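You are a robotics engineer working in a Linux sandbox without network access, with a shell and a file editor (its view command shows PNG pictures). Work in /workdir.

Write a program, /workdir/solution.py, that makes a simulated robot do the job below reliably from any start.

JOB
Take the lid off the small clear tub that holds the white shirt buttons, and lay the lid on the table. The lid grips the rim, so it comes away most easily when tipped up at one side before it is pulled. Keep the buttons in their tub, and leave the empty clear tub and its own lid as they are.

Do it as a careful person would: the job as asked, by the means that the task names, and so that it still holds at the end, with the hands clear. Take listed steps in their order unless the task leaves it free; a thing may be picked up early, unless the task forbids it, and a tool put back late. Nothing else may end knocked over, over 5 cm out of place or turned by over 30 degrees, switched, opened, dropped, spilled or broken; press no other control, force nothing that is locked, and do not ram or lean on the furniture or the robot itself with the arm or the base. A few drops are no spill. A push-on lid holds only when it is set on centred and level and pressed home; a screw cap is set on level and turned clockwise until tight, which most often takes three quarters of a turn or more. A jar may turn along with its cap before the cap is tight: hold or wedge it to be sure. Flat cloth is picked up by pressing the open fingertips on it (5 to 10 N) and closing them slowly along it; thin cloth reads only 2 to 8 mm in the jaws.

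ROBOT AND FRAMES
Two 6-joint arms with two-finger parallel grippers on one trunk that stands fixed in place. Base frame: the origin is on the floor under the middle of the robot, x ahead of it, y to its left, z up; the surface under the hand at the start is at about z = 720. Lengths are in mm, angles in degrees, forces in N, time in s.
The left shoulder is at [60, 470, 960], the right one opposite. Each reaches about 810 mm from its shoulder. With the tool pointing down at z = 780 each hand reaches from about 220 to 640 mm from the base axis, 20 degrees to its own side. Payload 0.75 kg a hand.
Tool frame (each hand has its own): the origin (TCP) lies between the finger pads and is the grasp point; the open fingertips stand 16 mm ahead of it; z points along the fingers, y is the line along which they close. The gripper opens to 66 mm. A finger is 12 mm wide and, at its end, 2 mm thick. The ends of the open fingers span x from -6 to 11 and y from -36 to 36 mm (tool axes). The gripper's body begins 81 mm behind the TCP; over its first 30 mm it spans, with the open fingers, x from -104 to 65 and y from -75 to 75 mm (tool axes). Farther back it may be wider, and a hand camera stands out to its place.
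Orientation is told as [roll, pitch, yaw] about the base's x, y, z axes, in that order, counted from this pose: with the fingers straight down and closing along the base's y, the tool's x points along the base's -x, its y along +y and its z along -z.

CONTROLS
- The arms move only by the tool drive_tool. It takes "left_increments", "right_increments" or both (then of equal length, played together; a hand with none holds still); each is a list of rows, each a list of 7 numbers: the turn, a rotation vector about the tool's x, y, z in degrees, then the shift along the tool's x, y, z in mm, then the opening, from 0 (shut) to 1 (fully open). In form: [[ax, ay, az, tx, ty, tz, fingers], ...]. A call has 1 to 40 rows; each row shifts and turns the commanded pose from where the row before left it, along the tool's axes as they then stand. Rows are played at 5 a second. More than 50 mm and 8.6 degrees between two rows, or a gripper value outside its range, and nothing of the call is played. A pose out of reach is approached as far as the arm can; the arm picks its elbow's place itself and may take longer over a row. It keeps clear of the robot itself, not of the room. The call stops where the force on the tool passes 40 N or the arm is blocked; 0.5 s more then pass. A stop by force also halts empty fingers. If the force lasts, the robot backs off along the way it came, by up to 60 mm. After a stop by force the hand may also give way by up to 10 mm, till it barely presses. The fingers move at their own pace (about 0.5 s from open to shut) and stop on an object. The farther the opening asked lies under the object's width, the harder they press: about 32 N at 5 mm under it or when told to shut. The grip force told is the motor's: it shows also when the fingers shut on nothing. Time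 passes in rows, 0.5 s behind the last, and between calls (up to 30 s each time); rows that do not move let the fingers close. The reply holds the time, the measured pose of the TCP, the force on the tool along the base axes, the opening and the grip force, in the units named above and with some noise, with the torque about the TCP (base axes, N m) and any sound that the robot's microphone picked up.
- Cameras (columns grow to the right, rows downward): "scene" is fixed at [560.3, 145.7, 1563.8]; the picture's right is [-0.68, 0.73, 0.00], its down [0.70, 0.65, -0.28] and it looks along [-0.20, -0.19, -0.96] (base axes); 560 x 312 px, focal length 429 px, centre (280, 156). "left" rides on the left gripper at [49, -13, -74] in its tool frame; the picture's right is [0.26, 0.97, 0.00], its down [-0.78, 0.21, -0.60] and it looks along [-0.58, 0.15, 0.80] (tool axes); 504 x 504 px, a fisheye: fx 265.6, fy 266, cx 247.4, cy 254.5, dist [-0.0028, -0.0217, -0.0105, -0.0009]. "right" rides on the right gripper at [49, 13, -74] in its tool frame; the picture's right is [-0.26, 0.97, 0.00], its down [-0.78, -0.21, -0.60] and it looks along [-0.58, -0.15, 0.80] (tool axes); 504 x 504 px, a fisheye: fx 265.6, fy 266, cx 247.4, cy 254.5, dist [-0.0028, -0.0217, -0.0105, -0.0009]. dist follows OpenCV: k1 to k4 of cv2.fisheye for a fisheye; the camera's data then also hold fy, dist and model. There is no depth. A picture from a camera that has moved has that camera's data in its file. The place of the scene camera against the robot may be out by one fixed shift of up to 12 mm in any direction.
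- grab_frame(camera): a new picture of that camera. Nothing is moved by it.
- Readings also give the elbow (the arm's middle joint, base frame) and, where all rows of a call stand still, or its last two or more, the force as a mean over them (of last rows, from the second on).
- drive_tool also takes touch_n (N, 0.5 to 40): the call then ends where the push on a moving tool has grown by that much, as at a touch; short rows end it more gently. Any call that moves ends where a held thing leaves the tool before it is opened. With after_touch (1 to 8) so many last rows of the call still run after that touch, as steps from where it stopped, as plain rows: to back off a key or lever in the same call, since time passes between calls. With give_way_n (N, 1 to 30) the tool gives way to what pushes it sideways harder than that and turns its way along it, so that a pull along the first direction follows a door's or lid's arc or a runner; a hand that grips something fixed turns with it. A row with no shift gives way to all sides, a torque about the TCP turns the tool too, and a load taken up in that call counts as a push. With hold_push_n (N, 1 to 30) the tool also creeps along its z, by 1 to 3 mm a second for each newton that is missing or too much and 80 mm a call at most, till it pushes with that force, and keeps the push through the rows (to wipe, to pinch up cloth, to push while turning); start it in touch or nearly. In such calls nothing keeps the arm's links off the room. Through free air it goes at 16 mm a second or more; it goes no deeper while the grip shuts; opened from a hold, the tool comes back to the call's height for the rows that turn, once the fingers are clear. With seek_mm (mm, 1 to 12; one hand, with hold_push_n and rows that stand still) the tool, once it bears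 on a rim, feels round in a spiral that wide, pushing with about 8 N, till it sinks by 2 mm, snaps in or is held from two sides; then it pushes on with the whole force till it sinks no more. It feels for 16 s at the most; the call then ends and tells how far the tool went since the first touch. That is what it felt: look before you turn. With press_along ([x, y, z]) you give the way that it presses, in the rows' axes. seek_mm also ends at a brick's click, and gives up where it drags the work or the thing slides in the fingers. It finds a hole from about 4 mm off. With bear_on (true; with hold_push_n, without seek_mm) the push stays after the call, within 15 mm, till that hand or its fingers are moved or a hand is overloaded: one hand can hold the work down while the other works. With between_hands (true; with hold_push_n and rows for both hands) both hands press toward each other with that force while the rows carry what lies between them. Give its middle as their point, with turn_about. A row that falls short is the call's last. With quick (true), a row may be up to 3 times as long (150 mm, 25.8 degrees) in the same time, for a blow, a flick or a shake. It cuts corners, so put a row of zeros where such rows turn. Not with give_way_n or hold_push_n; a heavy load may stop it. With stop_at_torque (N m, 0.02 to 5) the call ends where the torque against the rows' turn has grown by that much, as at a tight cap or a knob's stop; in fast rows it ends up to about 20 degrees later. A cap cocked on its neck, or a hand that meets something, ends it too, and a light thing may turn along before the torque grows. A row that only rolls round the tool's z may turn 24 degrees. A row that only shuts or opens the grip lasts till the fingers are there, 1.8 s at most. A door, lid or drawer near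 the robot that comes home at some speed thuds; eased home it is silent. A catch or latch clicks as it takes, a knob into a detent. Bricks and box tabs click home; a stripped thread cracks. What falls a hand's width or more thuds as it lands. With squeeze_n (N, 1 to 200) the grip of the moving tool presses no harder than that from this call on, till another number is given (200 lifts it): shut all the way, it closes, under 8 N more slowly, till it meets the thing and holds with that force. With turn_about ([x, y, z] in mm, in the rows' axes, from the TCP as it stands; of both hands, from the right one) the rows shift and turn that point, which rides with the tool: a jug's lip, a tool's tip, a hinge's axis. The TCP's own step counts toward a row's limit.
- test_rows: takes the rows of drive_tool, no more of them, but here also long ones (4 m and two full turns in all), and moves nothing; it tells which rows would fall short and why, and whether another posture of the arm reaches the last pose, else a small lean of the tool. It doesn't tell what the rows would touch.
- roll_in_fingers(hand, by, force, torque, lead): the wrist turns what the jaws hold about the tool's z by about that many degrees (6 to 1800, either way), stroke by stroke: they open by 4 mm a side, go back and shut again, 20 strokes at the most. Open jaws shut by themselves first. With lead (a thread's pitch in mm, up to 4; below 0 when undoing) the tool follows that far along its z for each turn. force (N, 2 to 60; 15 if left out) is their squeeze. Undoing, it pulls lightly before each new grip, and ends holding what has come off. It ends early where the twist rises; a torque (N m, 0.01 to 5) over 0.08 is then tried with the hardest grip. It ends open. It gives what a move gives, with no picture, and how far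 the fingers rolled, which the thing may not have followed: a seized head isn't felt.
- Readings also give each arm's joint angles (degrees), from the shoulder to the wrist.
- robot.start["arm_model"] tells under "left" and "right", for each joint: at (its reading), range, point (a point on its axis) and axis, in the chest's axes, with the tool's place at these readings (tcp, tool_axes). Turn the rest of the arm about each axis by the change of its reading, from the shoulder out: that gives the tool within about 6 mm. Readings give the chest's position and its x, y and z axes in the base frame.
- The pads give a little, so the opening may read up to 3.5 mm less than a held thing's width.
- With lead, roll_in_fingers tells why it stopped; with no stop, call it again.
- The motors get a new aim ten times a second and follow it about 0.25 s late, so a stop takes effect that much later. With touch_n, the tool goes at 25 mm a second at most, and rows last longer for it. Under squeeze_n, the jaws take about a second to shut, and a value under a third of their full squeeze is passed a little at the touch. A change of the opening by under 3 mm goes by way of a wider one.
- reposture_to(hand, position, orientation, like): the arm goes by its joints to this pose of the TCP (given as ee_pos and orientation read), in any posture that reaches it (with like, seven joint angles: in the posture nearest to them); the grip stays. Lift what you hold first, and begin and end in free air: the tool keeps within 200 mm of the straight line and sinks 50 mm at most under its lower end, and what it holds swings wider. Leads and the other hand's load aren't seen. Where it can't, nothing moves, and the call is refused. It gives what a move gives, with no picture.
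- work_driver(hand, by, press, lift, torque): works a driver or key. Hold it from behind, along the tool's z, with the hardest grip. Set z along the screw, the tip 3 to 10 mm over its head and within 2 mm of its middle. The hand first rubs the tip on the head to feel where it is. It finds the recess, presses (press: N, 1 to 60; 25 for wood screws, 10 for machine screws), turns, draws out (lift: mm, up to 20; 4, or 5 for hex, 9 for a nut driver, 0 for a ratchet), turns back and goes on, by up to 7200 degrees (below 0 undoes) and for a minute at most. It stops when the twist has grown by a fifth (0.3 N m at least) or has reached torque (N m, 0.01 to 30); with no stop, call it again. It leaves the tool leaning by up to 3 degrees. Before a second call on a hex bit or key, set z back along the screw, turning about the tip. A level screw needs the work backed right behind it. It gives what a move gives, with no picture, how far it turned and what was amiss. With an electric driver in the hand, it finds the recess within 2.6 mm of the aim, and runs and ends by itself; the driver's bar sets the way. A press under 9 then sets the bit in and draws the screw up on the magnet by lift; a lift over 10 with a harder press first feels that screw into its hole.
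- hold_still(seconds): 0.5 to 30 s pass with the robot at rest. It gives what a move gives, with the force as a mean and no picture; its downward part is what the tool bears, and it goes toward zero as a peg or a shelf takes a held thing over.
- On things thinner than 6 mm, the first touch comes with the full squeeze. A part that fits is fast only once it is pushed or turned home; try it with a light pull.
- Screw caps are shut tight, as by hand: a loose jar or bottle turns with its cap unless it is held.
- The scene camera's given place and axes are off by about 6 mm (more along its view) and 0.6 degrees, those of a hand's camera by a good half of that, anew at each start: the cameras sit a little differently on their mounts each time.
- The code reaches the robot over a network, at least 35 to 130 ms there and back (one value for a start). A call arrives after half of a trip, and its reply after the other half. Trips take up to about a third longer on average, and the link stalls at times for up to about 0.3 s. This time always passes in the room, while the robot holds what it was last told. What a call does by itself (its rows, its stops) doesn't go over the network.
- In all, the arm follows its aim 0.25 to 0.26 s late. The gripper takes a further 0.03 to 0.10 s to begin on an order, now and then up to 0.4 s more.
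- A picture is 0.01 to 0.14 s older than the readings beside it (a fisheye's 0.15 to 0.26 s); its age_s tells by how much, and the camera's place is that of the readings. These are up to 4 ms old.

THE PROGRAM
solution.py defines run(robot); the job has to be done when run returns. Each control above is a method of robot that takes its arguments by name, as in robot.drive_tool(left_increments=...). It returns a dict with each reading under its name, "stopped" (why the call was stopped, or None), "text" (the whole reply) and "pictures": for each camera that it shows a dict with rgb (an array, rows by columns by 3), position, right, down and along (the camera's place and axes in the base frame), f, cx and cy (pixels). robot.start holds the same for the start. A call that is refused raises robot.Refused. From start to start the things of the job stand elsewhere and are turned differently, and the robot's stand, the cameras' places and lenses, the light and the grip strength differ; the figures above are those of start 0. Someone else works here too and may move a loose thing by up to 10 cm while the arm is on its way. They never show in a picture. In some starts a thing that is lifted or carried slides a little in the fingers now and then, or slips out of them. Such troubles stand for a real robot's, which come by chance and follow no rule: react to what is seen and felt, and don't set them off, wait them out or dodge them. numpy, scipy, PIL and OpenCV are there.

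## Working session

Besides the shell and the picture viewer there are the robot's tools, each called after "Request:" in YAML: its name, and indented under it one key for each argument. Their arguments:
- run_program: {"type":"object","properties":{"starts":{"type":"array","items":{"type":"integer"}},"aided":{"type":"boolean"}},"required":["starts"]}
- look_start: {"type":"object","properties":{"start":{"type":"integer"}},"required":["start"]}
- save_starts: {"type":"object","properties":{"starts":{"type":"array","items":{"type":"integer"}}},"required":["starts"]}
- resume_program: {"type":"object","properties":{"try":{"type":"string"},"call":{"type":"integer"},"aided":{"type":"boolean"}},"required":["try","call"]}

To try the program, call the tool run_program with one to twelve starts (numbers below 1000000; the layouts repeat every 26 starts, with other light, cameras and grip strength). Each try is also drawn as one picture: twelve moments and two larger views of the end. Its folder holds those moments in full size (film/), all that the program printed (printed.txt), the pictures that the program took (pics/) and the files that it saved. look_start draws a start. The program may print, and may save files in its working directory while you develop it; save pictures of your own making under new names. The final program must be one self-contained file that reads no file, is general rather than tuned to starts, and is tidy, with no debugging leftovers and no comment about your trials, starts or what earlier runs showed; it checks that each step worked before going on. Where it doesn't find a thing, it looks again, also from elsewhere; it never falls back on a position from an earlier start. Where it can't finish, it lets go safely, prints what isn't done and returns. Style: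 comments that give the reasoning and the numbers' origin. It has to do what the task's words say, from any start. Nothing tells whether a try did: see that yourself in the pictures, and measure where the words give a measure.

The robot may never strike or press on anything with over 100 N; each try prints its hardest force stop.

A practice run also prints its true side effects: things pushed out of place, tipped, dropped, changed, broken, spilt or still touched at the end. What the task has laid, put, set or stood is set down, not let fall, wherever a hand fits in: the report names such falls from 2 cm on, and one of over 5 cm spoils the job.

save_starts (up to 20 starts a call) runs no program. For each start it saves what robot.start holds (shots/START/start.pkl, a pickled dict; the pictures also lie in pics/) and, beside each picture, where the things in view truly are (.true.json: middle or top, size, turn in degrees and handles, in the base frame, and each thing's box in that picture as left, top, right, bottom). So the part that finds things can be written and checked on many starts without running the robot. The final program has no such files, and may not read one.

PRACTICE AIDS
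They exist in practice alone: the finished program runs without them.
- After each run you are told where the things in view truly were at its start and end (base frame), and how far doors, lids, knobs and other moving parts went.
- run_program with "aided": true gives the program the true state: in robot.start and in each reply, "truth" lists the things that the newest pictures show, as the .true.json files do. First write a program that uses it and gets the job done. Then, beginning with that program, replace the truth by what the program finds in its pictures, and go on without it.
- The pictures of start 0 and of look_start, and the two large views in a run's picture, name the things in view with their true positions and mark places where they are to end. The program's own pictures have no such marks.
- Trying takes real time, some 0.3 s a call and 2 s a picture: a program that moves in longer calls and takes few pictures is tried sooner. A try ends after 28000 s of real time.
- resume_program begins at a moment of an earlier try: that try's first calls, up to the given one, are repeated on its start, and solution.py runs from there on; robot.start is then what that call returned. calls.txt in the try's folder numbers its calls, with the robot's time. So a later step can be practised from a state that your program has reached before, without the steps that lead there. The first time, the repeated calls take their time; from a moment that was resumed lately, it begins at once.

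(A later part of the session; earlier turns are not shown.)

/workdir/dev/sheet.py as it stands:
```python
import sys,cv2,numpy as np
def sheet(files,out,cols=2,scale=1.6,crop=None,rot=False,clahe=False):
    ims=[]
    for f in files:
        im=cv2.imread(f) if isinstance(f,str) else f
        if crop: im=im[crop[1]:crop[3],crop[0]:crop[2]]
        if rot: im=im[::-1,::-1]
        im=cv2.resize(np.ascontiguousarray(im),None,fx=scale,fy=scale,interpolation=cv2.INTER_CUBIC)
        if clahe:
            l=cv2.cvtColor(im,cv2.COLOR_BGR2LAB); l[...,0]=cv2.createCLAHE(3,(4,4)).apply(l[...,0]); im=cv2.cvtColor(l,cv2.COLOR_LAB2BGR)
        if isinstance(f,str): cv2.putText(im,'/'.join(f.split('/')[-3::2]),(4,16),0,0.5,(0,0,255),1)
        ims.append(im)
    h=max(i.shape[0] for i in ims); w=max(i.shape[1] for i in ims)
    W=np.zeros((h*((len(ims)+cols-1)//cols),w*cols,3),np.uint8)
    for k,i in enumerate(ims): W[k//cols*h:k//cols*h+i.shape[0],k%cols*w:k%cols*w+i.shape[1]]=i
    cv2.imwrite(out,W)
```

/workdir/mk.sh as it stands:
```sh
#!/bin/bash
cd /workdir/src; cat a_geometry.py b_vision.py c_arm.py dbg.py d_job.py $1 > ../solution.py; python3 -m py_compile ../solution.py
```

```bash
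cd /workdir; cat src/a_geometry.py src/c_arm.py src/dbg.py
```

```text
import re
from collections import namedtuple

import cv2
import numpy as np
from scipy.ndimage import gaussian_filter1d
from scipy.spatial.transform import Rotation as Rot

LID = (43.0, 58.0, 20.4)
LID_LOW, LID_TOP = 34.9, 41.7
FOOT = (31.8, 46.8, 13.2)
SHOULDER = (37.4, 52.4, 14.8)
SHOULDER_Z, RIM_Z = 32.0, 40.0
TUB_HEIGHT = 42.0
TABLE_Z = 720.0
TIP = np.array([3.8, 0.0, 16.0])
FULL_OPENING = 66.0
FINGER_OUTLINE = np.array([[16.1, 48.7, -20], [9.0, 32.7, 16], [-1.35, 32.7, 16.2], [-20.2, 37.6, -40]])
TOOL_DOWN = np.diag([-1.0, 1.0, -1.0])


def unit(v):
    return v / np.maximum(np.linalg.norm(v, axis=-1, keepdims=True), 1e-9)

def frame(rot=None, at=(0, 0, 0)):
    T = np.eye(4)
    if rot is not None:
        T[:3, :3] = rot
    T[:3, 3] = at
    return T

def shift(x, y=None, z=None):
    return frame(at=x if y is None else (x, y, z))

def turn(rotvec, about=(0, 0, 0)):
    rot = Rot.from_rotvec(rotvec, degrees=True).as_matrix()
    return frame(rot, about - rot @ np.asarray(about, float))

def flat(x, y, yaw, z=0.0):
    return shift(x, y, z) @ turn([0, 0, yaw])

def carry(T, points):
    return np.asarray(points, float) @ T[:3, :3].T + T[:3, 3]

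inv = np.linalg.inv

def yaw_of(T):
    return np.degrees(np.arctan2(T[1, 0], T[0, 0]))

def angle_between(A, B):
    return np.degrees(Rot.from_matrix(A[:3, :3].T @ B[:3, :3]).magnitude())

def tool_pose(tip, heading, dip, roll=0.0, point=TIP):
    h, d = np.radians([heading, dip])
    z = np.array([np.cos(h) * np.cos(d), np.sin(h) * np.cos(d), -np.sin(d)])
    y = np.array([-np.sin(h), np.cos(h), 0.0])
    return frame(np.column_stack([np.cross(y, z), y, z]), tip) @ turn([0, 0, roll]) @ shift(-np.asarray(point))

def between(A, B, t):
    rotvec = Rot.from_matrix(A[:3, :3].T @ B[:3, :3]).as_rotvec()
    tip = (1 - t) * carry(A, TIP) + t * carry(B, TIP)
    return frame(A[:3, :3] @ Rot.from_rotvec(t * rotvec).as_matrix(), tip) @ shift(-TIP)


class View:
    def __init__(self, picture):
        self.lens = picture
        self.rgb = np.ascontiguousarray(picture["rgb"], dtype=np.float32)
        axes = np.column_stack([picture["right"], picture["down"], picture["along"]])
        self.pose = frame(Rot.from_matrix(axes).as_matrix(), picture["position"])
        self.usable = np.ones(self.rgb.shape[:2], np.float32)
        if picture.get("model") == "fisheye":
            rows, cols = np.indices(self.usable.shape)
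            self.usable[np.hypot(cols - picture["cx"], rows - picture["cy"]) > 262] = 0

    def pixels(self, points):
        lens = self.lens
        q = carry(inv(self.pose), points)
        if lens.get("model") == "fisheye":
            r = np.hypot(q[..., 0], q[..., 1]) + 1e-9
            angle = np.arctan2(r, q[..., 2])
            scale = angle * (1 + sum(k * angle ** (2 * i + 2) for i, k in enumerate(lens["dist"]))) / r
        else:
            scale = 1 / q[..., 2]
        return q[..., :2] * scale[..., None] * [lens["f"], lens.get("fy", lens["f"])] + [lens["cx"], lens["cy"]]


def sample(image, pixels):
    grid = pixels.reshape(len(pixels), -1, 2).astype(np.float32)
    return cv2.remap(image, grid, None, cv2.INTER_LINEAR).reshape(pixels.shape[:-1] + image.shape[2:])


def ring(shape, z, inset=0.0):
    a, b, r = shape
    points, normals = [], []
    centres = np.array([[1, 1], [-1, 1], [-1, -1], [1, -1], [1, 1]]) * [a - r, b - r]
    for k in range(4):
        for angle in np.radians(90 * k + np.linspace(0, 90, 5)):
            normals.append(np.array([np.cos(angle), np.sin(angle)]))
            points.append(centres[k] + (r - inset) * normals[-1])
        first = points[-1]
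        for t in np.linspace(0, 1, 8 if k % 2 else 5)[1:-1]:
            normals.append(normals[-1])
            points.append(first + t * (centres[k + 1] - centres[k]))
    return np.c_[points, np.full(len(points), z)], np.c_[normals, np.zeros(len(points))]

TOP_RING, OUTWARD = ring(LID, LID_TOP)
LOW_RING = ring(LID, LID_LOW)[0]
FOOT_RING = ring(FOOT, 0.0)[0]
SHOULDER_RING = ring(SHOULDER, SHOULDER_Z)[0]
RIM_RING = ring(LID, RIM_Z, inset=3.0)[0]

def links(points):
    return np.stack([points, np.roll(points, -1, 0)], 1)

def facing(low, high, eye):
    low, high = links(low), links(high)
    normal = np.cross(low[:, 1] - low[:, 0], high.mean(1) - low.mean(1))
    return ((eye - low.mean(1)) * normal).sum(1) > 0

def lid_edges(eye):
    near = facing(LOW_RING, TOP_RING, eye)
    sides = near != np.roll(near, 1)
    above, below = eye[2] > LID_TOP, eye[2] < LID_LOW
    top, low = links(TOP_RING), links(LOW_RING)
    return [(top[near], 0.4 if above else 1.0), (low[near], 0.6 if below else 1.0),
            (top[~near & above], 1.0), (low[~near & below], 0.6),
            (np.stack([LOW_RING[sides], TOP_RING[sides]], 1), 1.5)]

def tub_edges(eye):
    near = facing(FOOT_RING, SHOULDER_RING, eye)
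    sides = near != np.roll(near, 1)
    low, rise = FOOT_RING[sides], (SHOULDER_RING - FOOT_RING)[sides] / 3
    walls = [(np.stack([low + k * rise, low + (k + 1) * rise], 1), 1.2) for k in range(3)]
    return [(links(FOOT_RING)[near], 0.8), (links(RIM_RING), 1.0)] + walls

PARTS = {"lid": (lid_edges, np.vstack([TOP_RING, LOW_RING])),
         "tub": (tub_edges, np.vstack([FOOT_RING, SHOULDER_RING]))}

def visible_edges(view, things):
    """things: (kind, pose) from the top down"""
    segments, weights, owners, hulls = [], [], [], []
    for index, (kind, pose) in enumerate(things):
        edges, corners = PARTS[kind]
        for group, weight in edges(carry(inv(pose), view.pose[:3, 3])):
            for segment, middle in zip(group, view.pixels(carry(pose, group.mean(1)))):
                if all(cv2.pointPolygonTest(hull, tuple(middle), True) < -1 for hull in hulls):
                    segments.append(segment)
                    weights.append(weight)
                    owners.append(index)
        hulls.append(cv2.convexHull(view.pixels(carry(pose, corners)).astype(np.float32)))
    return np.array(segments), np.array(weights), np.array(owners)




class Trouble(Exception):
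    pass


class Arm:
    LAG = np.array([[-0.15, -2.8, 0, -0.9, -0.15, -0.35, -0.25], [0.13, -0.2, 0, 0.2, 0.4, 0.45, 0.3]])

    def __init__(self, robot, hand, state):
        self.robot, self.hand, self.state = robot, hand, state
        model = state["arm_model"][hand]
        chest = np.array(state["chest position"])
        self.zero, self.limits = np.array(model["at"]), np.array(model["range"])
        self.points, self.axes = np.array(model["point"]) + chest, np.array(model["axis"])
        self.home = frame(Rot.from_matrix(np.array(model["tool_axes"]).T).as_matrix(), model["tcp"] + chest)
        self.joints = np.flatnonzero(np.linalg.norm(self.axes, axis=1) > 0.5)
        self.lag = self.LAG.copy()
        self.command = self.pose
        self.gap = FULL_OPENING
        self.mount = None
        self.force = np.zeros(3)
        self.stack = None
        self.rest = self.angles

    def read(self, name):
        return np.array(self.state[f"{self.hand}_{name}"], float)

    @property
    def pose(self):
        return frame(Rot.from_euler("xyz", self.read("orientation"), degrees=True).as_matrix() @ TOOL_DOWN,
                     self.read("ee_pos"))

    @property
    def angles(self):
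        return self.solve(self.pose, self.read("joint angles"))[0]

    def forward(self, q):
        T, lines = np.eye(4), []
        for j in self.joints:
            lines.append((carry(T, self.points[j]), T[:3, :3] @ self.axes[j]))
            T = T @ turn(self.axes[j] * (q[j] - self.zero[j]), self.points[j])
        return T @ self.home, np.array(lines)

    def jacobian(self, q):
        T, lines = self.forward(q)
        return np.hstack([np.cross(lines[:, 1], T[:3, 3] - lines[:, 0]) / 1000, lines[:, 1]])

    STIFFNESS = np.array([155, 195, 210, 78, 45, 10.4])

    def windup(self, q, force):
        wrench = np.r_[force, np.cross(self.forward(q)[0][:3, :3] @ TIP / 1000, force)]
        extra = np.zeros(7)
        extra[self.joints] = np.degrees(self.jacobian(q) @ wrench / self.STIFFNESS)
        return extra

    def solve(self, pose, seed):
        q = np.array(seed, float)
        for _ in range(60):
            T, lines = self.forward(q)
            miss = np.r_[pose[:3, 3] - T[:3, 3], 200 * Rot.from_matrix(pose[:3, :3] @ T[:3, :3].T).as_rotvec()]
            if np.linalg.norm(miss) < 0.02:
                break
            jac = np.hstack([np.cross(lines[:, 1], T[:3, 3] - lines[:, 0]), 200 * lines[:, 1]])
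            step = np.degrees(np.linalg.solve(jac @ jac.T + 25 * np.eye(6), jac @ miss))
            q[self.joints] += step * min(1, 15 / np.abs(step).max())
            q = np.clip(q, *self.limits.T)
        return q, np.linalg.norm(miss)

    def rows_to(self, command, gap, parts):
        start, rows = self.command, []
        for k in range(parts):
            pose = between(start, command, (k + 1) / parts)
            step = inv(self.command) @ pose
            rows.append([*Rot.from_matrix(step[:3, :3]).as_rotvec(degrees=True).tolist(), *step[:3, 3].tolist(), float(gap / FULL_OPENING)])
            self.command = pose
        self.gap = gap
        return rows

    def grip(self, gap, rows=1, **options):
        drive({self: [(self.command, gap)] * rows}, **options)

    def plan(self, poses, force=None, gaps=None):
        q = self.angles
        lag = self.solve(self.command, q)[0] - q - self.windup(q, self.force)
        forces = np.linspace(self.force, self.force if force is None else force, len(poses) + 1)
        gaps = [self.gap] + list([self.gap] * len(poses) if gaps is None else gaps)
        way = np.zeros(7, int)
        anchor = q.copy()
        steps = []
        for k, pose in enumerate(poses):
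            target, miss = self.solve(pose, q)
            if miss > 3:
                raise Trouble(f"the {self.hand} hand cannot reach where it is needed")
            moved = np.abs(target - anchor) > 0.04
            before = way
            way = np.where(moved, np.sign(target - anchor), way).astype(int)
            anchor = np.where(moved, target, anchor)
            lag = np.where(way == 0, lag, self.lag[(way > 0).astype(int), np.arange(7)])
            if not steps or way[1] != before[1]:
                steps.append((self.forward(q + lag + self.windup(q, forces[k]))[0], gaps[k]))
            q = target
            steps.append((self.forward(q + lag + self.windup(q, forces[k + 1]))[0], gaps[k + 1]))
        self.force, self.aim, self.way = forces[-1], q, way
        return steps

    def stand(self, force, rows=6):
        q = self.angles
        forces = np.linspace(self.force, force, rows + 1)
        self.force = forces[-1]
        return [(self.forward(q + self.lag.mean(0) + self.windup(q, f))[0], self.gap) for f in forces]

    def rest_there(self):
        drive({self: self.stand(self.force, rows=1)})

    def follow(self, poses, learn=True, force=None, gaps=None, **options):
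        drive({self: self.plan(poses, force, gaps)}, **options)
        if learn:
            self.lag[(self.way > 0).astype(int), np.arange(7)] += 0.8 * np.clip(self.aim - self.angles, -0.6, 0.6) * (self.way != 0)

    def line(self, pose, mm=20, degrees=5):
        start = self.pose
        n = int(max(np.linalg.norm(carry(pose, TIP) - carry(start, TIP)) / mm, angle_between(start, pose) / degrees)) + 1
        return [between(start, pose, (k + 1) / n) for k in range(n)]

    def glide(self, pose, mm=20, degrees=5, **options):
        return self.follow(self.line(pose, mm, degrees), **options)

    def settle(self, pose, within=0.8, tries=2, **options):
        for _ in range(tries):
            self.glide(pose, **options)
            miss = carry(self.pose, TIP) - carry(pose, TIP)
            print("   settle", self.hand, np.round(miss, 1), round(angle_between(pose, self.pose), 1))  # dbg
            if np.linalg.norm(miss) < within:
                break

    def jump(self, pose, seed):
        q, miss = self.solve(pose, seed)
        self.state.update(self.robot.reposture_to(hand=self.hand, position=pose[:3, 3].tolist(), like=q.tolist(),
            orientation=Rot.from_matrix(pose[:3, :3] @ TOOL_DOWN).as_euler("xyz", degrees=True).tolist()))
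        listen(self.state, self.state)
        self.command = pose

    def go_home(self):
        home = self.forward(self.rest)[0]
        if self.pose[2, 3] < home[2, 3] - 30:
            back = -50 * self.pose[:3, 2] * [1, 1, 0]
            self.glide(shift(back) @ self.pose, mm=5, force=np.zeros(3), learn=False)
            self.glide(shift(0, 0, home[2, 3] - 30 - self.pose[2, 3]) @ self.pose, learn=False)
        self.jump(home, self.rest)
        self.grip(FULL_OPENING, squeeze_n=200)

    def look(self):
        reply = self.robot.grab_frame(camera=self.hand)
        self.state["truth"] = reply.get("truth")  # dbg
        listen(self.state, reply)
        view = View(reply["pictures"][self.hand])
        tool, opening = self.pose, float(self.read("opening"))
        if self.mount is None:
            self.mount = fit_mount(view, tool, opening)
        view.pose = shift(tool[:3, :3] @ self.mount) @ view.pose
        mask_fingers(view, tool, opening)
        return view


def listen(state, reply):
    for line in reply["text"].splitlines():
        for sound in re.findall(r"pop|snap", line) if "heard" in line else []:
            state["lid_loose"] = sound == "pop"
    dbg_text(reply)  # dbg


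def drive(plans, **options):
    rows = {arm: [] for arm in plans}
    for k in range(max(map(len, plans.values()))):
        steps = {arm: plan[min(k, len(plan) - 1)] for arm, plan in plans.items()}
        parts = 1 + int(max(max(np.linalg.norm(command[:3, 3] - arm.command[:3, 3]) / 45, angle_between(command, arm.command) / 8)
                            for arm, (command, _) in steps.items()))
        for arm, step in steps.items():
            rows[arm] += arm.rows_to(*step, parts)
    robot, state = arm.robot, arm.state
    for first in range(0, len(rows[arm]), 40):
        reply = robot.drive_tool(**{f"{arm.hand}_increments": rows[arm][first:first + 40] for arm in plans}, **options)
        state.update(reply)
        listen(state, reply)
        if state["stopped"]:
            print("STOPPED", state["stopped"])  # dbg
            for arm in plans:
                arm.command, arm.force = arm.pose, np.zeros(3)
            raise Trouble(state["stopped"])

import pickle, time
np.set_printoptions(suppress=True, precision=1, linewidth=200)
DBG = {'n': 0, 'state': {}, 'save': True}
import builtins
def print(*a):
    if DBG['save']: builtins.print(*a, file=open('dbg.txt', 'a'))
def overlay(view, things, S=2):
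    im = cv2.resize(view.rgb[..., ::-1].astype(np.uint8), None, fx=S, fy=S, interpolation=cv2.INTER_CUBIC)
    if things:
        seg, w, own = visible_edges(view, things)
        for s, o in zip(seg, own):
            for p in view.pixels(carry(things[o][1], [s[0], s.mean(0)])):
                cv2.circle(im, tuple(np.round((p + .5) * S - .5).astype(int).tolist()), 2, [(0, 0, 255), (0, 140, 255), (255, 0, 0), (255, 0, 255)][o], -1)
    return im
def pstr(T):
    return "(%.1f %.1f %.1f; %.1f %.1f %.1f)" % (*T[:3, 3], *Rot.from_matrix(T[:3, :3]).as_euler('xyz', degrees=True))
def truth():
    return ' | '.join(f"{x['name'].replace('shirt button ', '').replace('sorting tub', 'S').replace('tub lid', 'lid')} {' '.join(str(int(v)) for v in x['centre'])} y{x['yaw']:.0f} t{x['tilt']}" for x in sorted(DBG['state'].get('truth') or [], key=lambda x: x['name']) if 'shirt button tub' in x['name'] or 'sorting' in x['name'])
def dbg_text(reply):
    for line in reply["text"].split("\n"):
        if 'heard' in line or 'stop' in line and not line.startswith('stops so far') or 'short' in line or 'left the' in line: print("    >>", line[:200])
def dbg_pic(view, things=None):
    DBG['n'] += 1
    if DBG['save']: cv2.imwrite(f"v{DBG['n']:02d}.jpg", overlay(view, things))
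    t = truth()
    if t != DBG.get('t'): print('      T:', t)
    DBG['t'] = t
def dbg_fit(view, stack, spreads, new, q):
    if not DBG['save']: return
    print(f"fit{DBG['n'] + 1} q{q:.2f}", pstr(new.tub), 'in lo', pstr(inv(new.lower) @ new.tub), '' if new.lid is None or not any(spreads[2]) else 'lid ' + pstr(inv(new.tub) @ new.lid @ shift(0, 0, 38.5)))
    dbg_pic(view, stack_things(new))
    pickle.dump(dict(lens={k: v for k, v in view.lens.items() if k != 'rgb'}, png=cv2.imencode('.png', view.rgb.astype(np.uint8))[1].tobytes(), pose=view.pose.tolist(), usable=cv2.imencode('.png', view.usable.astype(np.uint8))[1].tobytes(), stack=[p if p is None else p.tolist() for p in stack], new=[p if p is None else p.tolist() for p in new], spreads=spreads, q=float(q), truth=DBG['state'].get('truth')), open(f"f{DBG['n']:02d}.pkl", 'wb'))
def dbg_rep(job, tag, look=None):
    out = [tag, DBG['state'].get('time')]
    for a in (job.left, job.right):
        if a.stack is None: continue
        g = float(a.read('opening')) / 2
        out += [a.hand[0].upper(), carry(inv(a.stack.tub) @ a.pose, [[-1.35, y, 16] for y in (g, -g)]).ravel(), 'F', a.read('force').round(), 'g', a.read('opening'), a.read('grip_force')]
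    print('*', *out)
    plain = lambda v: v.tolist() if isinstance(v, np.ndarray) else tuple(map(plain, v)) if isinstance(v, tuple) else v
    keep = {a.hand: {k: plain(getattr(a, k)) for k in ('force', 'lag', 'command', 'gap', 'mount', 'stack', 'rest')} for a in (job.left, job.right)}
    keep['job'] = {k: plain(v) for k, v in vars(job).items() if k not in ('robot', 'state', 'left', 'right')}
    keep['loose'] = DBG['state']['lid_loose']
    keep['model'] = DBG['state']['arm_model']
    open(f"s_{DBG['state']['time']:.1f}.txt", 'w').write(repr(keep))
    if look and DBG['state'].get('truth'): dbg_pic(look.look())
def dbg_restore(robot, keep):
    robot.start['arm_model'] = keep['model']
    job = Job(robot)
    arr = lambda v: np.array(v) if isinstance(v, list) else Stack(*map(arr, v)) if isinstance(v, tuple) else v
    for o, d in ((job.left, keep['left']), (job.right, keep['right']), (job, keep['job'])):
        for k, v in d.items(): setattr(o, k, arr(v))
    job.state['lid_loose'] = keep['loose']
    return job
```

```bash
cd /workdir; cat src/b_vision.py; ls runs/027_start130; cat runs/027_start130/printed.txt | head -80
```

```text
STEP_PX = 0.5
RNG = np.random.default_rng(0)


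def edge_profiles(view, ends, reach):
    along = ends[:, 1] - ends[:, 0]
    normal = unit(along)[:, ::-1] * [-1, 1]
    offsets = np.arange(-reach, reach + 0.01, STEP_PX)
    grid = (ends[:, None, None, 0] + np.linspace(0, 1, 12)[:, None, None] * along[:, None, None]
            + offsets[:, None] * normal[:, None, None])
    colour = sample(view.rgb, grid).mean(1)
    slope = gaussian_filter1d(colour, 0.9 / STEP_PX, axis=1, order=1) / STEP_PX
    usable = sample(view.usable, grid).min(1) > 0.99
    return normal, slope, usable


def edge_evidence(slope, usable):
    size = np.linalg.norm(slope, axis=-1) / np.sqrt(3)
    peak = (size >= np.roll(size, 1, 1)) & (size > np.roll(size, -1, 1)) & usable
    return peak * size ** 2 / (size ** 2 + 1.3 ** 2)


def fit_edges(view, outline, x, spread, reach, evidence=edge_evidence):
    place, weights = outline(x)
    ends = place(x)
    normal, slope, usable = edge_profiles(view, ends, reach + 4)
    weights = weights * np.clip(np.linalg.norm(ends[:, 1] - ends[:, 0], axis=1) / 8, 0, 1)
    marks = evidence(slope, usable)
    free = np.flatnonzero(spread)
    basis, offset = np.diag(spread)[free], x[free] / spread[free]
    jac = np.array([((place(x + 0.01 * d) - ends).mean(1) * normal).sum(1) / 0.01 for d in basis])
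    rows, middle = np.arange(len(ends)), (marks.shape[1] - 1) / 2
    if not usable.any():
        return 0.0, x

    def score(u, blur):
        table = np.minimum(gaussian_filter1d(marks, blur / STEP_PX, axis=1) * blur / STEP_PX * 2.507, 1)
        table = np.where(usable, table - table[usable].mean(), 0)
        at = np.clip(middle + u @ jac / STEP_PX, 0, 2 * middle - 1e-6)
        k = at.astype(int)
        value = table[rows, k] * (k + 1 - at) + table[rows, k + 1] * (at - k)
        return value @ weights - 0.25 * ((u + offset) ** 2).sum(-1)

    stiffness = (jac * weights) @ jac.T / weights.sum()

    def jitter(px, n):
        cov = inv(stiffness / px ** 2 + np.eye(len(free)) * max(1, 4 / px))
        return RNG.standard_normal((n, len(free))) @ np.linalg.cholesky(cov).T

    swarm = np.vstack([np.zeros(len(free)), jitter(reach / 4, 2400)])
    for px in np.geomspace(max(reach / 10, 0.6), reach / 40, 12):
        best = swarm[np.argsort(-score(swarm, np.clip(1.5 * px, 1.0, 2.5)))[:20]]
        swarm = np.vstack([best, np.repeat(best, 30, 0) + jitter(px, 600)])
    values = score(swarm, 1.0)
    seen = weights @ usable[:, int(middle)]
    return values.max() / max(seen, 0.5 * weights.sum()), x + swarm[values.argmax()] @ basis


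def search_edges(view, outline, spread, starts, evidence=edge_evidence):
    spread = np.array(spread, float)
    guesses = np.zeros((starts, len(spread)))
    guesses[1:] = RNG.uniform(-1.7, 1.7, guesses[1:].shape) * spread * np.isin(np.arange(len(spread)), (0, 1, 2, 6, 7))
    for reach, keep in ((24, starts // 4 + 2), (12, 3), (8, 2), (5, 1), (3, 1)):
        fits = sorted((fit_edges(view, outline, x, spread, reach, evidence) for x in guesses), key=lambda fit: -fit[0])
        guesses = [x for _, x in fits[:keep]]
    return fits[0]


def finger_edges(opening):
    outline = FINGER_OUTLINE - [0, (FULL_OPENING - opening) / 2, 0]
    segments = []
    for finger in (outline, (outline * [1, -1, 1])[::-1]):
        for a, b in zip(finger, finger[1:]):
            points = a + np.linspace(0.12, 0.88, 4)[:, None] * (b - a)
            segments.append(links(points)[:-1])
    return np.vstack(segments)


def finger_evidence(slope, usable):
    return edge_evidence(np.maximum(slope, 0) / 5, usable)


def fit_mount(view, tool, opening):
    segments = finger_edges(opening)

    def outline(_):
        return (lambda x: view.pixels(carry(tool, segments - x))), np.full(len(segments), 3.0)
    quality, x = search_edges(view, outline, [4, 4, 4], 8, finger_evidence)
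    print("mount", x, round(quality, 2))  # dbg
    return x


def mask_fingers(view, tool, opening):
    outline = np.vstack([FINGER_OUTLINE, [[-25, 60, -55], [20, 62, -50]]]) - [0, (FULL_OPENING - opening) / 2, 0]
    for side in (1, -1):
        ends = links(outline * [1, side, 1])
        points = ends[:, :1] + np.linspace(0, 1, 8)[:, None] * (ends[:, 1:] - ends[:, :1])
        polygon = np.round(view.pixels(carry(tool, points.reshape(-1, 3)))).astype(np.int32)
        cv2.fillPoly(view.usable, [polygon], 0)
        cv2.polylines(view.usable, [polygon], True, 0, 7)


class Stack(namedtuple("Stack", "lower tub lid")):
    def moved(self, motion, *parts):
        return self._replace(**{part: motion @ getattr(self, part) for part in parts or self._fields})


def loose(mm, degrees):
    return np.array([mm, mm, mm, degrees, degrees, degrees], float)


def sliding(mm, degrees):
    return np.array([mm, mm, 0, 0, 0, degrees], float)


FIXED = loose(0, 0)


def moved(x, about):
    return shift(x[:3]) @ turn(x[3:6], about)


def fit_things(view, things, spread):
    def outline(x):
        segments, weights, owners = visible_edges(view, things(x))

        def place(x):
            T = np.array([pose for _, pose in things(x)])[owners]
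            return view.pixels(segments @ T[:, :3, :3].transpose(0, 2, 1) + T[:, None, :3, 3])
        return place, weights
    return search_edges(view, outline, spread, int(2 * spread[0]))


def stack_things(stack):
    things = [("lid", stack.lid), ("tub", stack.tub), ("lid", stack.lower), ("tub", stack.lower)]
    return [(kind, pose) for kind, pose in things if pose is not None]


def fit_stack(view, stack, whole, tub=FIXED, lid=FIXED):
    def posed(x):
        error = moved(x[:6], stack.tub[:3, 3])
        slide = error @ stack.tub @ moved(x[6:12], (0, 0, TUB_HEIGHT / 2)) @ inv(stack.tub)
        return Stack(error @ stack.lower, slide @ stack.tub,
                     None if stack.lid is None else slide @ stack.lid @ moved(x[12:], (0, 0, LID_TOP)))
    quality, x = fit_things(view, lambda x: stack_things(posed(x)), np.r_[whole, tub, lid])
    dbg_fit(view, stack, (whole, tub, lid), posed(x), quality)  # dbg
    return quality, posed(x)


def fit_lid(view, lid):
    def posed(x):
        return lid @ moved(x, (0, 0, LID_TOP))
    quality, x = fit_things(view, lambda x: [("lid", posed(x))], [12, 12, 3, 1.5, 1.5, 6])
    dbg_pic(view, [("lid", posed(x))])  # dbg
    return quality, posed(x)


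CELL = 2.0
YAWS = np.arange(-90, 90, 5)


def grid(xs, ys, z=0.0):
    return np.stack(np.meshgrid(np.arange(*xs, CELL), np.arange(*ys, CELL), [z], indexing="ij"), -1)[:, :, 0]


def top_view(view, points):
    pixels = view.pixels(points)
    seen = cv2.erode(sample(view.usable, pixels), np.ones((3, 3))) > 0.99
    return sample(cv2.GaussianBlur(view.rgb, None, 0.7), pixels), seen


def edge_field(colour, seen):
    gx, gy = np.gradient(colour, axis=(0, 1))
    doubled = ((gx + 1j * gy) ** 2).mean(-1)
    return seen * doubled / (np.abs(doubled) + 2.5 ** 2)


def unlike_table(colour, seen):
    ratio = np.log((colour + 10) / (np.percentile(colour[seen], 65, axis=0) + 10))
    return seen & ((ratio.mean(-1) < -0.55) | (np.ptp(ratio, axis=-1) > 0.3))


def beyond_lid(points):
    a, b, r = LID
    out = np.sign(points[..., :2]) * np.maximum(np.abs(points[..., :2]) - [a - r, b - r], 0)
    return np.linalg.norm(out, axis=-1) - r, np.arctan2(out[..., 1], out[..., 0])


def correlate(field, template):
    return sum(cv2.filter2D(part(field).astype(np.float32), -1, part(template), borderType=cv2.BORDER_CONSTANT)
               for part in (np.real, np.imag))


def rim_scores(field):
    scores = []
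    for yaw in YAWS:
        distance, normal = beyond_lid(carry(flat(0, 0, -yaw), grid((-72, 73), (-72, 73))))
        band = np.exp(-0.5 * ((distance + 2) / 2.5) ** 2 + 2j * (normal + np.radians(yaw)))
        sides = [band * (np.round(normal / np.pi * 2) % 4 == k) for k in range(4)]
        scores.append([correlate(field, side / np.abs(side).sum()) for side in sides])
    return np.array(scores)


def find_lower(view, upper):
    local = grid((-130, 131), (-130, 131))
    eye = carry(inv(upper), view.pose[:3, 3])
    distance = beyond_lid(local + (eye - local) * TUB_HEIGHT / eye[2])[0]
    field = edge_field(*top_view(view, carry(upper, local))) * np.select([distance > 4, distance < -16], [1, 0.5])
    scores = rim_scores(field).mean(1)
    for score, yaw in zip(scores, YAWS):
        score *= beyond_lid(carry(flat(0, 0, -yaw), local))[0] < -5
    k, i, j = np.unravel_index(scores.argmax(), scores.shape)
    return upper @ flat(*local[i, j, :2], YAWS[k], -TUB_HEIGHT)


def find_stacks(view):
    points = grid((200, 780), (-400, 480), TABLE_Z + 2 * TUB_HEIGHT)
    colour, seen = top_view(view, points)
    pale = cv2.dilate(unlike_table(colour, seen).astype(np.uint8), np.ones((11, 11))) == 0
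    sides = rim_scores(edge_field(colour, seen & pale))
    scores = (sides.mean(1) + sides.min(1)) / 2
    for _ in range(4):
        k, i, j = np.unravel_index(scores.argmax(), scores.shape)
        upper = flat(*points[i, j, :2], YAWS[k], TABLE_Z + TUB_HEIGHT)
        yield scores.max(), Stack(find_lower(view, upper), upper, upper)
        alike = np.abs((YAWS - YAWS[k] + 90) % 180 - 90) < 40
        scores[alike[:, None, None] & (np.linalg.norm(points - points[i, j], axis=-1) < 50)] = 0


def free_spot(view, tub):
    points = grid((-270, 0), (-130, 200))
    colour, seen = top_view(view, points + [*tub[:2, 3], TABLE_Z])
    taken = unlike_table(colour, seen) | ~seen | (np.abs(edge_field(colour, seen)) > 0.8)
    for y in (10, 50, 90):
        for x in (-140, -170, -200):
            area = (np.abs(points[..., :2] - [x, y + 10]) < [50, 75]).all(-1)
            print("! spot", x, y, taken[area].mean().round(3))  # dbg
            if taken[area].mean() < 0.04:
                return np.array([x, y, -TUB_HEIGHT])
    raise Trouble("no free table is to be seen beside the tub")
calls.txt
dbg.txt
f01.pkl
f02.pkl
f03.pkl
f04.pkl
f05.pkl
f06.pkl
f07.pkl
f08.pkl
f09.pkl
f10.pkl
f11.pkl
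f12.pkl
f14.pkl
film
film.png
pics
printed.txt
s_100.8.txt
s_104.4.txt
s_106.2.txt
s_108.9.txt
s_111.2.txt
s_118.2.txt
s_122.9.txt
s_126.7.txt
s_129.1.txt
s_50.8.txt
s_52.4.txt
s_54.2.txt
s_56.2.txt
s_59.0.txt
s_68.5.txt
s_80.5.txt
s_97.8.txt
solution.py
v01.jpg
v02.jpg
v03.jpg
v04.jpg
v05.jpg
v06.jpg
v07.jpg
v08.jpg
v09.jpg
v10.jpg
v11.jpg
v12.jpg
v13.jpg
v14.jpg
```

```bash
cd /workdir; cat runs/027_start130/dbg.txt | cut -c1-260; ls runs/027_start130/film runs/027_start130/pics; cat runs/027_start130/calls.txt | cut -c1-120
```

```text
mount [-3.5 -2.2  1.5] 0.65
fit1 q0.38 (565.4 78.9 746.2; 3.2 0.6 4.0) in lo (1.3 -31.5 42.0; 0.0 0.0 91.1) 
      T: 
fit2 q0.23 (591.8 77.3 795.2; -0.3 -5.4 -86.8) in lo (-24.7 0.6 42.0; 0.0 0.0 89.8) 
fit3 q0.49 (556.6 78.4 747.7; 2.2 2.8 3.4) in lo (1.2 -29.4 42.0; 0.0 0.0 90.6) 
mount [-1.7 -1.   0. ] 0.53
fit4 q0.34 (558.5 82.4 781.4; 2.1 -1.6 -0.4) in lo (1.0 -30.3 42.0; 0.0 0.0 90.4) 
fit5 q0.39 (554.3 81.3 778.4; 3.3 -0.6 -0.9) in lo (1.2 -29.8 42.0; 0.0 0.0 90.2) 
fit6 q0.40 (555.1 77.2 747.7; 3.3 2.7 3.2) in lo (2.0 -29.5 42.0; 0.0 0.0 90.6) 
fit7 q0.37 (551.4 78.8 776.1; 3.3 -0.6 -0.0) in lo (1.4 -30.2 42.0; 0.0 0.0 90.5) 
   settle right [-0.1 -1.  -1.7] 0.3
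   settle right [-0.3  1.4 -0.1] 0.4
fit8 q0.40 (550.3 79.9 776.0; 3.0 -0.1 1.0) in lo (0.5 -30.1 42.0; 0.0 0.0 91.5) 
   settle left [-1.3  0.1 -1.5] 0.3
   settle left [0.9 0.2 0.3] 0.3
   settle left [-0.7  1.1 -2. ] 0.3
   settle right [ 1.  -1.5 -2.2] 0.3
   settle right [ 0.9 -0.5 -1.2] 0.4
   settle right [-0.5 -0.1 -0.8] 0.1
* touch 50.8 L [ 17.   53.8  15.2 -16.8  53.9  15.1] F [-3.  2. -1.] g 33.8 0.0 R [ -3.9 -53.   17.8   1.2 -55.   24. ] F [ 3.  2. -2.] g 8.3 0.1
* 5N 52.4 L [ 18.8  53.1  21.3 -15.4  53.3  21. ] F [ 2.  1. -9.] g 34.2 0.1 R [ -4.1 -48.9  25.5   1.  -50.9  31.7] F [-2. -4. -8.] g 8.3 0.1
* 8N 54.2 L [ 20.1  52.7  26.4 -14.1  52.9  26.2] F [-3.  7. -9.] g 34.2 0.2 R [ -1.8 -45.4  35.7   3.  -47.3  41.7] F [-1. -9. -6.] g 7.9 0.1
* full 56.2 L [ 20.   52.3  27.2 -14.2  52.6  26.9] F [ 5. 11. -4.] g 34.2 0.1 R [ -3.1 -42.7  39.4   1.5 -44.6  45.2] F [ -1. -11.  -1.] g 7.6 0.0
gap 12 9.7
    >> heard: pop
gap 16 14.8
* pried 59.0 L [ 19.5  52.1  26.8 -14.7  52.6  26.3] F [ 5. 11. -5.] g 34.2 1.2 R [ -5.3 -42.6  34.7   8.3 -48.4  52. ] F [  1. -12.  -3.] g 22.7 0.1
* off 68.5 L [ 21.   82.7  26.1 -12.7  83.1  25.1] F [ 19.  -6. -11.] g 33.8 0.0 R [ -2.6 -65.3  37.8  11.6 -71.3  56. ] F [ 13.  12. -12.] g 23.8 0.1
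fit9 q0.36 (556.1 79.5 780.0; 3.3 -0.8 -0.4) in lo (4.5 -26.9 42.0; 0.0 0.0 90.5) lid (-0.4 -0.7 40.5; -0.0 0.6 0.3)
fit10 q0.39 (555.8 76.7 777.5; 4.2 0.3 -0.7) in lo (5.5 -26.7 42.0; 0.0 0.0 90.6) lid (0.3 0.3 39.4; -0.5 0.3 1.1)
   settle right [ 0.2 -0.3  0.1] 0.2
* blocked 80.5 L [ 20.3  84.3  28.8 -13.5  84.7  27.8] F [10. -4. -8.] g 33.8 0.1 R [ -3.1 -67.9  35.1   4.1 -70.7  43.6] F [ 6.  6. -5.] g 11.5 0.1
! spot -140 10 0.0
fit11 q0.46 (554.9 75.7 745.1; 3.6 2.6 3.0) in lo (4.5 -27.6 42.0; 0.0 0.0 89.9) lid (1.0 0.7 40.7; -0.4 0.4 1.0)
   settle left [ 0.6 -0.3  2. ] 0.2
   settle left [-0.3 -1.4 -0.2] 0.6
fit12 q0.45 (552.8 72.2 743.7; 4.2 3.4 0.1) in lo (4.1 -25.7 42.0; 0.0 0.0 89.5) lid (-0.6 0.4 41.3; -1.0 0.3 2.6)
   settle left [-1.2 -0.9 -1.4] 0.1
   settle left [ 1.5 -0.3  2.4] 0.2
* under 97.8 L [ 3.8 51.8 26.9  3.8 45.6 56.1] F [-9.  4.  6.] g 29.9 0.0 R [ -3.5 -67.7  36.8   3.6 -70.5  45.3] F [-0.  0.  2.] g 11.5 0.1
* hooked 100.8 L [ 4.5 51.9 45.8  4.5 45.5 75.1] F [ 21.  -5. -12.] g 29.9 0.0 R [ -3.3 -67.7  37.2   3.8 -70.5  45.7] F [1. 0. 0.] g 11.5 0.0
* tipped 104.4 L [14.1 30.1 66.8 14.3 25.8 96.3] F [-14.  15.   8.] g 29.9 0.2 R [  7.4 -78.7  37.   14.5 -81.6  45.6] F [ 3. -6. -2.] g 11.5 0.0
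* narrow 106.2 L [13.9 25.6 68.5 13.9 24.  79.8] F [-12.   9.   8.] g 11.5 0.1 R [  7.4 -79.4  36.3  14.7 -82.4  45.1] F [ 2. -5. -0.] g 11.9 1.3
* pinched 108.9 L [ 9.3 19.2 70.3  9.3 18.4 76.3] F [-16.   7.   8.] g 6.1 17.4 R [ -0.6 -87.5  42.1   6.5 -90.3  50.6] F [ 13.  10. -13.] g 11.5 0.1
* lifted 111.2 L [ 1.8 15.1 92.8  1.8 14.2 98.8] F [ 16.  -3. -10.] g 6.1 11.3 R [ -0.6 -87.9  42.4   6.5 -90.7  51. ] F [ 11.   8. -12.] g 11.5 0.6
* far edge down 118.2 L [-134.1   17.4    6.9 -134.1   14.    12.8] F [-12.   6.   8.] g 6.8 13.0 R [ -1.9 -86.4  44.7   5.2 -89.2  53.2] F [  8.   6. -10.] g 11.5 0.0
* lowered 122.9 L [-133.1   38.7  -41.1 -133.6   13.6    2.6] F [-10.   5.   9.] g 50.4 0.2 R [ -2.  -86.   46.    5.1 -88.8  54.6] F [ 5.  5. -8.] g 11.5 0.1
* out 126.7 L [-131.2   89.3  -40.  -131.    46.9  -13.4] F [-3.  2. -8.] g 50.0 0.1 R [ -1.9 -85.8  47.1   5.2 -88.6  55.7] F [ 6.  4. -8.] g 11.5 0.1
* laid 129.1 L [-135.1  106.4   15.9 -135.    50.3   50.5] F [12. -8. -8.] g 65.9 0.0 R [ -2.1 -85.3  47.6   5.  -88.2  56.2] F [ 5.  3. -7.] g 11.5 0.1
! laid 0.11 (13.5 -79.3 4.3; -1.4 -1.1 -1.3) 
fit14 q0.24 (560.0 74.4 780.1; 3.8 -0.8 -0.4) in lo (9.6 -23.5 42.4; 0.0 0.0 90.7) 
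runs/027_start130/film:
00_0s.png
01_9s.png
02_31s.png
03_44s.png
04_54s.png
05_73s.png
06_81s.png
07_98s.png
08_111s.png
09_127s.png
10_149s.png
11_150s.png

runs/027_start130/pics:
000_left.json
000_left.png
000_right.json
000_right.png
000_scene.json
000_scene.png
001_scene.json
001_scene.png
004_left.json
004_left.png
007_left.json
007_left.png
009_right.json
009_right.png
012_right.json
012_right.png
014_left.json
014_left.png
018_right.json
018_right.png
022_right.json
022_right.png
051_right.json
051_right.png
053_right.json
053_right.png
058_scene.json
058_scene.png
062_left.json
062_left.png
066_left.json
066_left.png
088_left.json
088_left.png
092_right.json
092_right.png
103_scene.json
103_scene.png
1 0.1 s grab_frame
2 8.9 s reposture_to
3 9.0 s grab_frame
4 15.4 s drive_tool
5 15.5 s grab_frame
6 19.7 s reposture_to
7 19.8 s grab_frame
8 24.1 s drive_tool
9 24.2 s grab_frame
10 27.0 s drive_tool
11 27.1 s grab_frame
12 28.8 s drive_tool
13 30.6 s drive_tool
14 30.7 s grab_frame
15 32.9 s drive_tool
16 34.5 s drive_tool
17 35.5 s drive_tool
18 35.6 s grab_frame
19 38.7 s drive_tool
20 40.3 s drive_tool
21 41.7 s drive_tool
22 42.7 s drive_tool
23 43.7 s drive_tool
24 46.1 s drive_tool
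25 47.4 s drive_tool
26 48.8 s drive_tool
27 49.8 s drive_tool
28 50.8 s drive_tool
29 52.4 s drive_tool
30 54.2 s drive_tool
31 56.2 s drive_tool
32 57.2 s drive_tool
33 58.0 s drive_tool
34 59.0 s drive_tool
35 61.1 s drive_tool
36 66.1 s drive_tool
37 68.5 s drive_tool
38 71.0 s drive_tool
39 72.5 s drive_tool
40 72.7 s grab_frame
41 76.0 s drive_tool
42 76.1 s grab_frame
43 78.1 s drive_tool
44 79.5 s drive_tool
45 80.5 s drive_tool
46 80.6 s grab_frame
47 85.5 s drive_tool
48 86.8 s drive_tool
49 86.8 s grab_frame
50 90.8 s drive_tool
51 91.8 s drive_tool
52 91.9 s grab_frame
53 95.1 s drive_tool
54 96.1 s drive_tool
55 97.8 s drive_tool
56 100.8 s drive_tool
57 104.4 s drive_tool
58 106.2 s drive_tool
59 107.7 s drive_tool
60 108.9 s drive_tool
61 111.2 s drive_tool
62 113.4 s drive_tool
63 115.8 s drive_tool
64 118.2 s drive_tool
65 122.9 s drive_tool
66 126.7 s drive_tool
67 128.1 s drive_tool
68 129.1 s drive_tool
69 129.2 s grab_frame
70 132.5 s drive_tool
71 133.7 s drive_tool
72 133.8 s grab_frame
73 136.4 s drive_tool
74 139.1 s drive_tool
75 140.4 s reposture_to
76 141.2 s drive_tool
77 144.0 s drive_tool
78 146.4 s drive_tool
79 149.4 s reposture_to
80 150.2 s drive_tool
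81 150.3 s grab_frame
```

View /workdir/runs/027_start130/film.png

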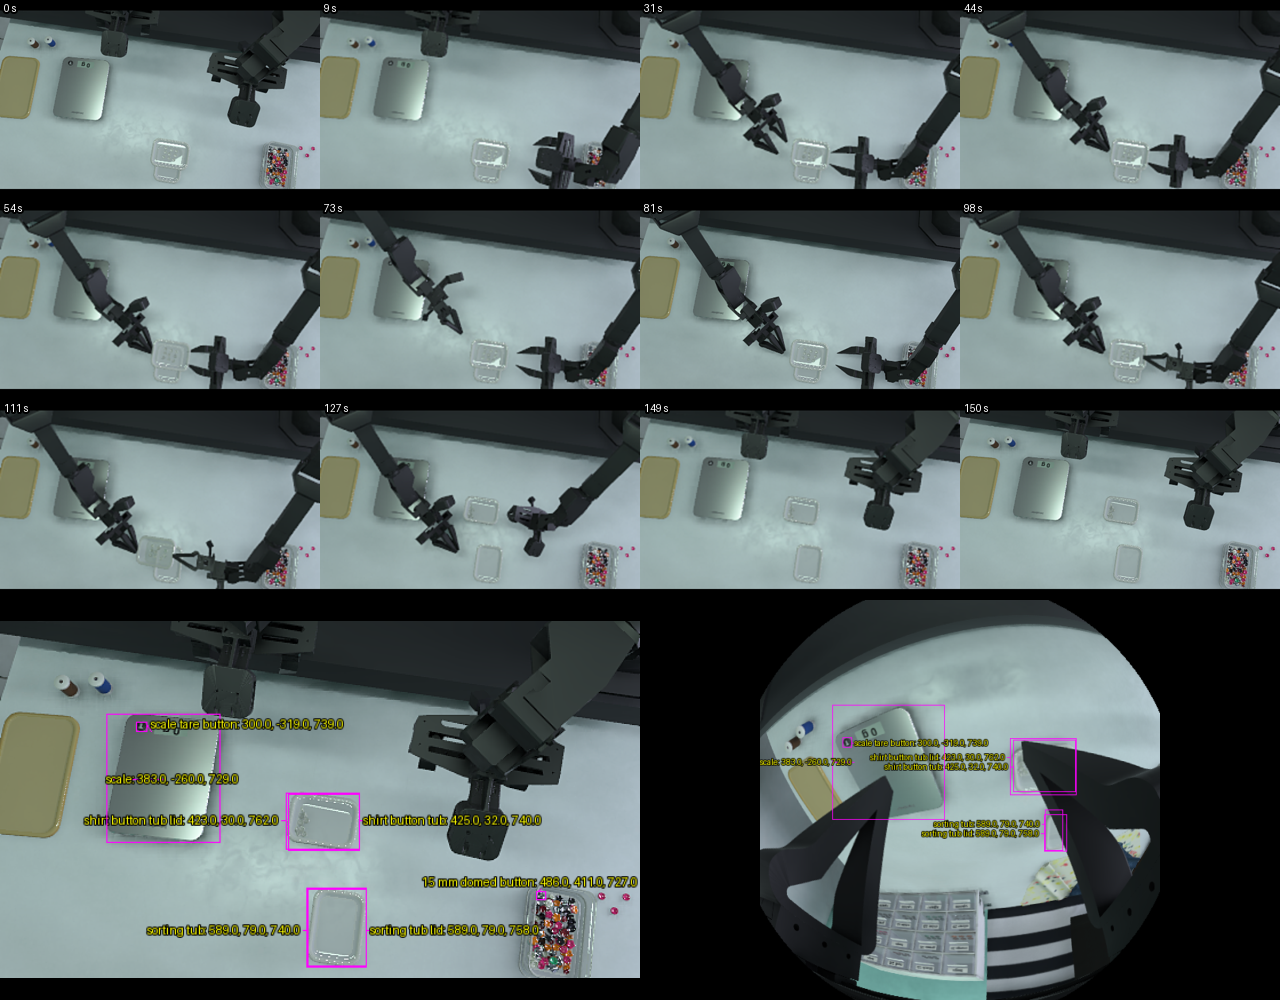

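Request:
run_program:
  starts: [130]
  aided: true

```text
start 130: the program ran to its end; ended at 154 s after 92 calls; force stops 0; side effects: none; picture: runs/028_start130/film.png
truly, at the start (base frame, mm): shirt button tub middle [560.0, 79.0, 782.0], turned 0.0 degrees; white table top [570.0, 165.0, 720.0], turned -90.0 degrees; shirt button tub lid middle [560.0, 79.0, 801.0], turned 0.0 degrees; scale middle [383.0, -260.0, 729.0], turned -87.0 degrees; sorting tub lid middle [590.0, 80.0, 758.0], turned -90.0 degrees; scale tare button middle [300.0, -319.0, 739.0], slid to -0.0 (shut 0.0, open 2.0); sorting tub middle [590.0, 80.0, 740.0], turned -90.0 degrees; 15 mm domed button middle [486.0, 411.0, 727.0], turned -26.0 degrees; 15 mm domed button middle [499.0, 412.0, 729.0], turned 84.0 degrees; 12.5 mm button middle [508.0, 415.0, 730.0], turned -54.0 degrees; 15 mm button middle [498.0, 424.0, 730.0], turned 48.0 degrees; 12.5 mm domed button middle [540.0, 405.0, 734.0], turned -161.0 degrees; 12.5 mm button middle [520.0, 416.0, 728.0], turned -97.0 degrees; 15 mm flower button middle [515.0, 426.0, 730.0], turned 102.0 degrees; 15 mm domed button middle [547.0, 408.0, 732.0], turned 43.0 degrees; 15 mm flower button middle [531.0, 423.0, 731.0], turned -61.0 degrees
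truly, at the end (base frame, mm): shirt button tub middle [565.0, 70.0, 782.0], turned -1.0 degrees; white table top [570.0, 165.0, 720.0], turned -90.0 degrees; shirt button tub lid middle [424.0, 86.0, 723.0], turned 1.0 degrees; 11 mm shirt button middle [554.0, 88.0, 766.0], turned -7.0 degrees; 11 mm shirt button middle [553.0, 73.0, 766.0], turned -9.0 degrees; 11 mm shirt button middle [568.0, 87.0, 766.0], turned 49.0 degrees; 11 mm shirt button middle [550.0, 55.0, 766.0], turned -5.0 degrees; 11 mm shirt button middle [566.0, 68.0, 766.0], turned 57.0 degrees; 11 mm shirt button middle [563.0, 55.0, 766.0], turned 73.0 degrees; 11 mm shirt button middle [582.0, 84.0, 766.0], turned 81.0 degrees; 11 mm shirt button middle [579.0, 69.0, 766.0], turned 40.0 degrees; 11 mm shirt button middle [578.0, 52.0, 766.0], turned 40.0 degrees; sorting tub lid middle [590.0, 80.0, 758.0], turned -90.0 degrees; scale middle [383.0, -260.0, 729.0], turned -87.0 degrees; scale tare button middle [300.0, -319.0, 739.0], slid to -0.0 (shut 0.0, open 2.0); sorting tub middle [590.0, 80.0, 740.0], turned -90.0 degrees
truly, parts that move: scale tare button slides from 0 (shut) to 2 (open) mm: -0 at the start, -0 to -0 on the way, -0 at the end
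```

```bash
cd /workdir; cat dev/rs.py; cat dev/sm.py; cat dev/vs.py; ls dev; python3 dev/sm.py '028*' 'under|hooked|tipped|narrow|pinched|lifted'
```

```text
"""rs.py RUN TAG script : solution that resumes at the report TAG of RUN"""
import sys,glob,os
d=glob.glob(f'/workdir/runs/{sys.argv[1]}')[0]
t=[l[len(sys.argv[2])+3:].split()[0] for l in open(d+'/dbg.txt') if l.startswith(f'* {sys.argv[2]} ')][0]
open('/tmp/tail.py','w').write('\nKEEP = '+open(f'{d}/s_{t}.txt').read()+'\n'+open(sys.argv[3]).read())
os.system('/workdir/mk.sh /tmp/tail.py')
print([l.strip() for l in open(d+'/calls.txt') if abs(float(l.split()[1])-float(t))<.25])
"""compact summary: sm.py GLOB [tags regex]"""
import sys,glob,re
pat=sys.argv[2] if len(sys.argv)>2 else '.'
for d in sorted(glob.glob('/workdir/runs/'+sys.argv[1])):
    print('==',d.split('/')[-1]); qs=[]; L=open(d+'/dbg.txt').read().split('\n')
    for i,l in enumerate(L):
        if l.startswith('fit'): qs.append(l.split()[1][3:])
        elif l.startswith('* '):
            tag=l[2:].split(' L ')[0].rsplit(' ',1)[0]
            if tag in('touch','blocked','hooked','lifted'): qs.append('|')
            if not re.search(pat,tag): continue
            g=[[float(x) for x in m.split()] for m in re.findall(r'\[([^\]]*)\]',l)]
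            t=L[i+1].strip() if 'T:' in L[i+1] else ''
            t=re.sub(r' \| S \d[^|]*\|',' |',t)
            op=re.findall(r'g (\S+)',l)
            print(f"{tag:8s} L {g[0][0]:.0f} {g[0][1]:.1f} {g[0][2]:.1f} F{g[1][1]:.0f} g{op[0]} R {g[2][0]:.0f} {g[2][1]:.1f} {g[2][2]:.1f} F{g[3][1]:.0f} g{op[1]}",t[3:])
        elif 'TROUBLE' in l or 'STOP' in l or ('>>' in l and 'pop' not in l) or l.startswith('!'): print(l[:160]); qs.append('!')
    print('q',' '.join(qs))
import sys,glob; sys.path.insert(0,'/workdir/dev')
from sheet import *
ims=[]
for d in sorted(glob.glob('/workdir/runs/'+sys.argv[1])):
  for n in eval('np.r_['+sys.argv[2]+']'):
    im=cv2.imread(f'{d}/v{n:02d}.jpg')
    if im is None: continue
    im=im[100:760,170:830].copy() if im.shape[0]>900 else cv2.resize(im,(660,368))
    cv2.putText(im,f'{d.split("/")[-1]} v{n}',(4,24),0,.9,(0,0,255),2); ims.append(im)
sheet(ims,'/workdir/pics/a.png',cols=3 if len(ims)<=6 else 4,scale=.75 if len(ims)<=6 else .58)
core.py
dbg.py
e1.py
e10.py
e11.py
e12.py
e13.py
e14.py
e15.py
e16.py
e2.py
e3.py
e4.py
e5.py
e6.py
e7.py
e8.py
e9.py
find.py
geo.py
kin.py
lib.py
mk.py
pp
r1.py
refit.py
rise.py
rs.py
sheet.py
sm.py
t1.py
t2.py
t3.py
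t4.py
vs.py
x.py
== 028_start130
! spot -140 10 0.0
under    L 5 52.6 26.8 F5 g29.9 R -3 -67.4 35.0 F2 g12.6 
hooked   L 6 51.3 47.7 F-6 g29.9 R -3 -67.4 35.0 F2 g12.6 tub 565 70 782 y-1 t0 | lid 565 69 806 y0 t6 | S lid 590 80 758 y-90 t0
tipped   L 5 15.9 68.5 F8 g29.9 R -3 -67.2 34.9 F-1 g12.6 
narrow   L 5 16.1 69.6 F4 g11.2 R -3 -67.1 35.0 F-0 g12.6 tub 565 70 782 y-1 t0 | lid 566 62 817 y-1 t20 | S lid 590 80 758 y-90 t0
pinched  L 5 15.5 74.0 F5 g2.2 R -5 -84.2 40.7 F10 g12.6 tub 565 70 782 y-1 t0 | lid 566 60 824 y-1 t13 | S lid 590 80 758 y-90 t0
lifted   L 5 15.0 96.9 F-7 g2.2 R -5 -84.3 41.0 F8 g12.6 
! laid 0.35 (10.9 -52.0 5.5; -1.1 -0.1 2.1) tub 565 70 782 y-1 t0 | lid 424 86 723 y1 t0 | S 590 80 740 y-90 t0 | S lid 590 80 758 y-90 t0
q 40 21 48 35 40 37 35 36 | 36 39 | ! 46 44 | | ! 35
```

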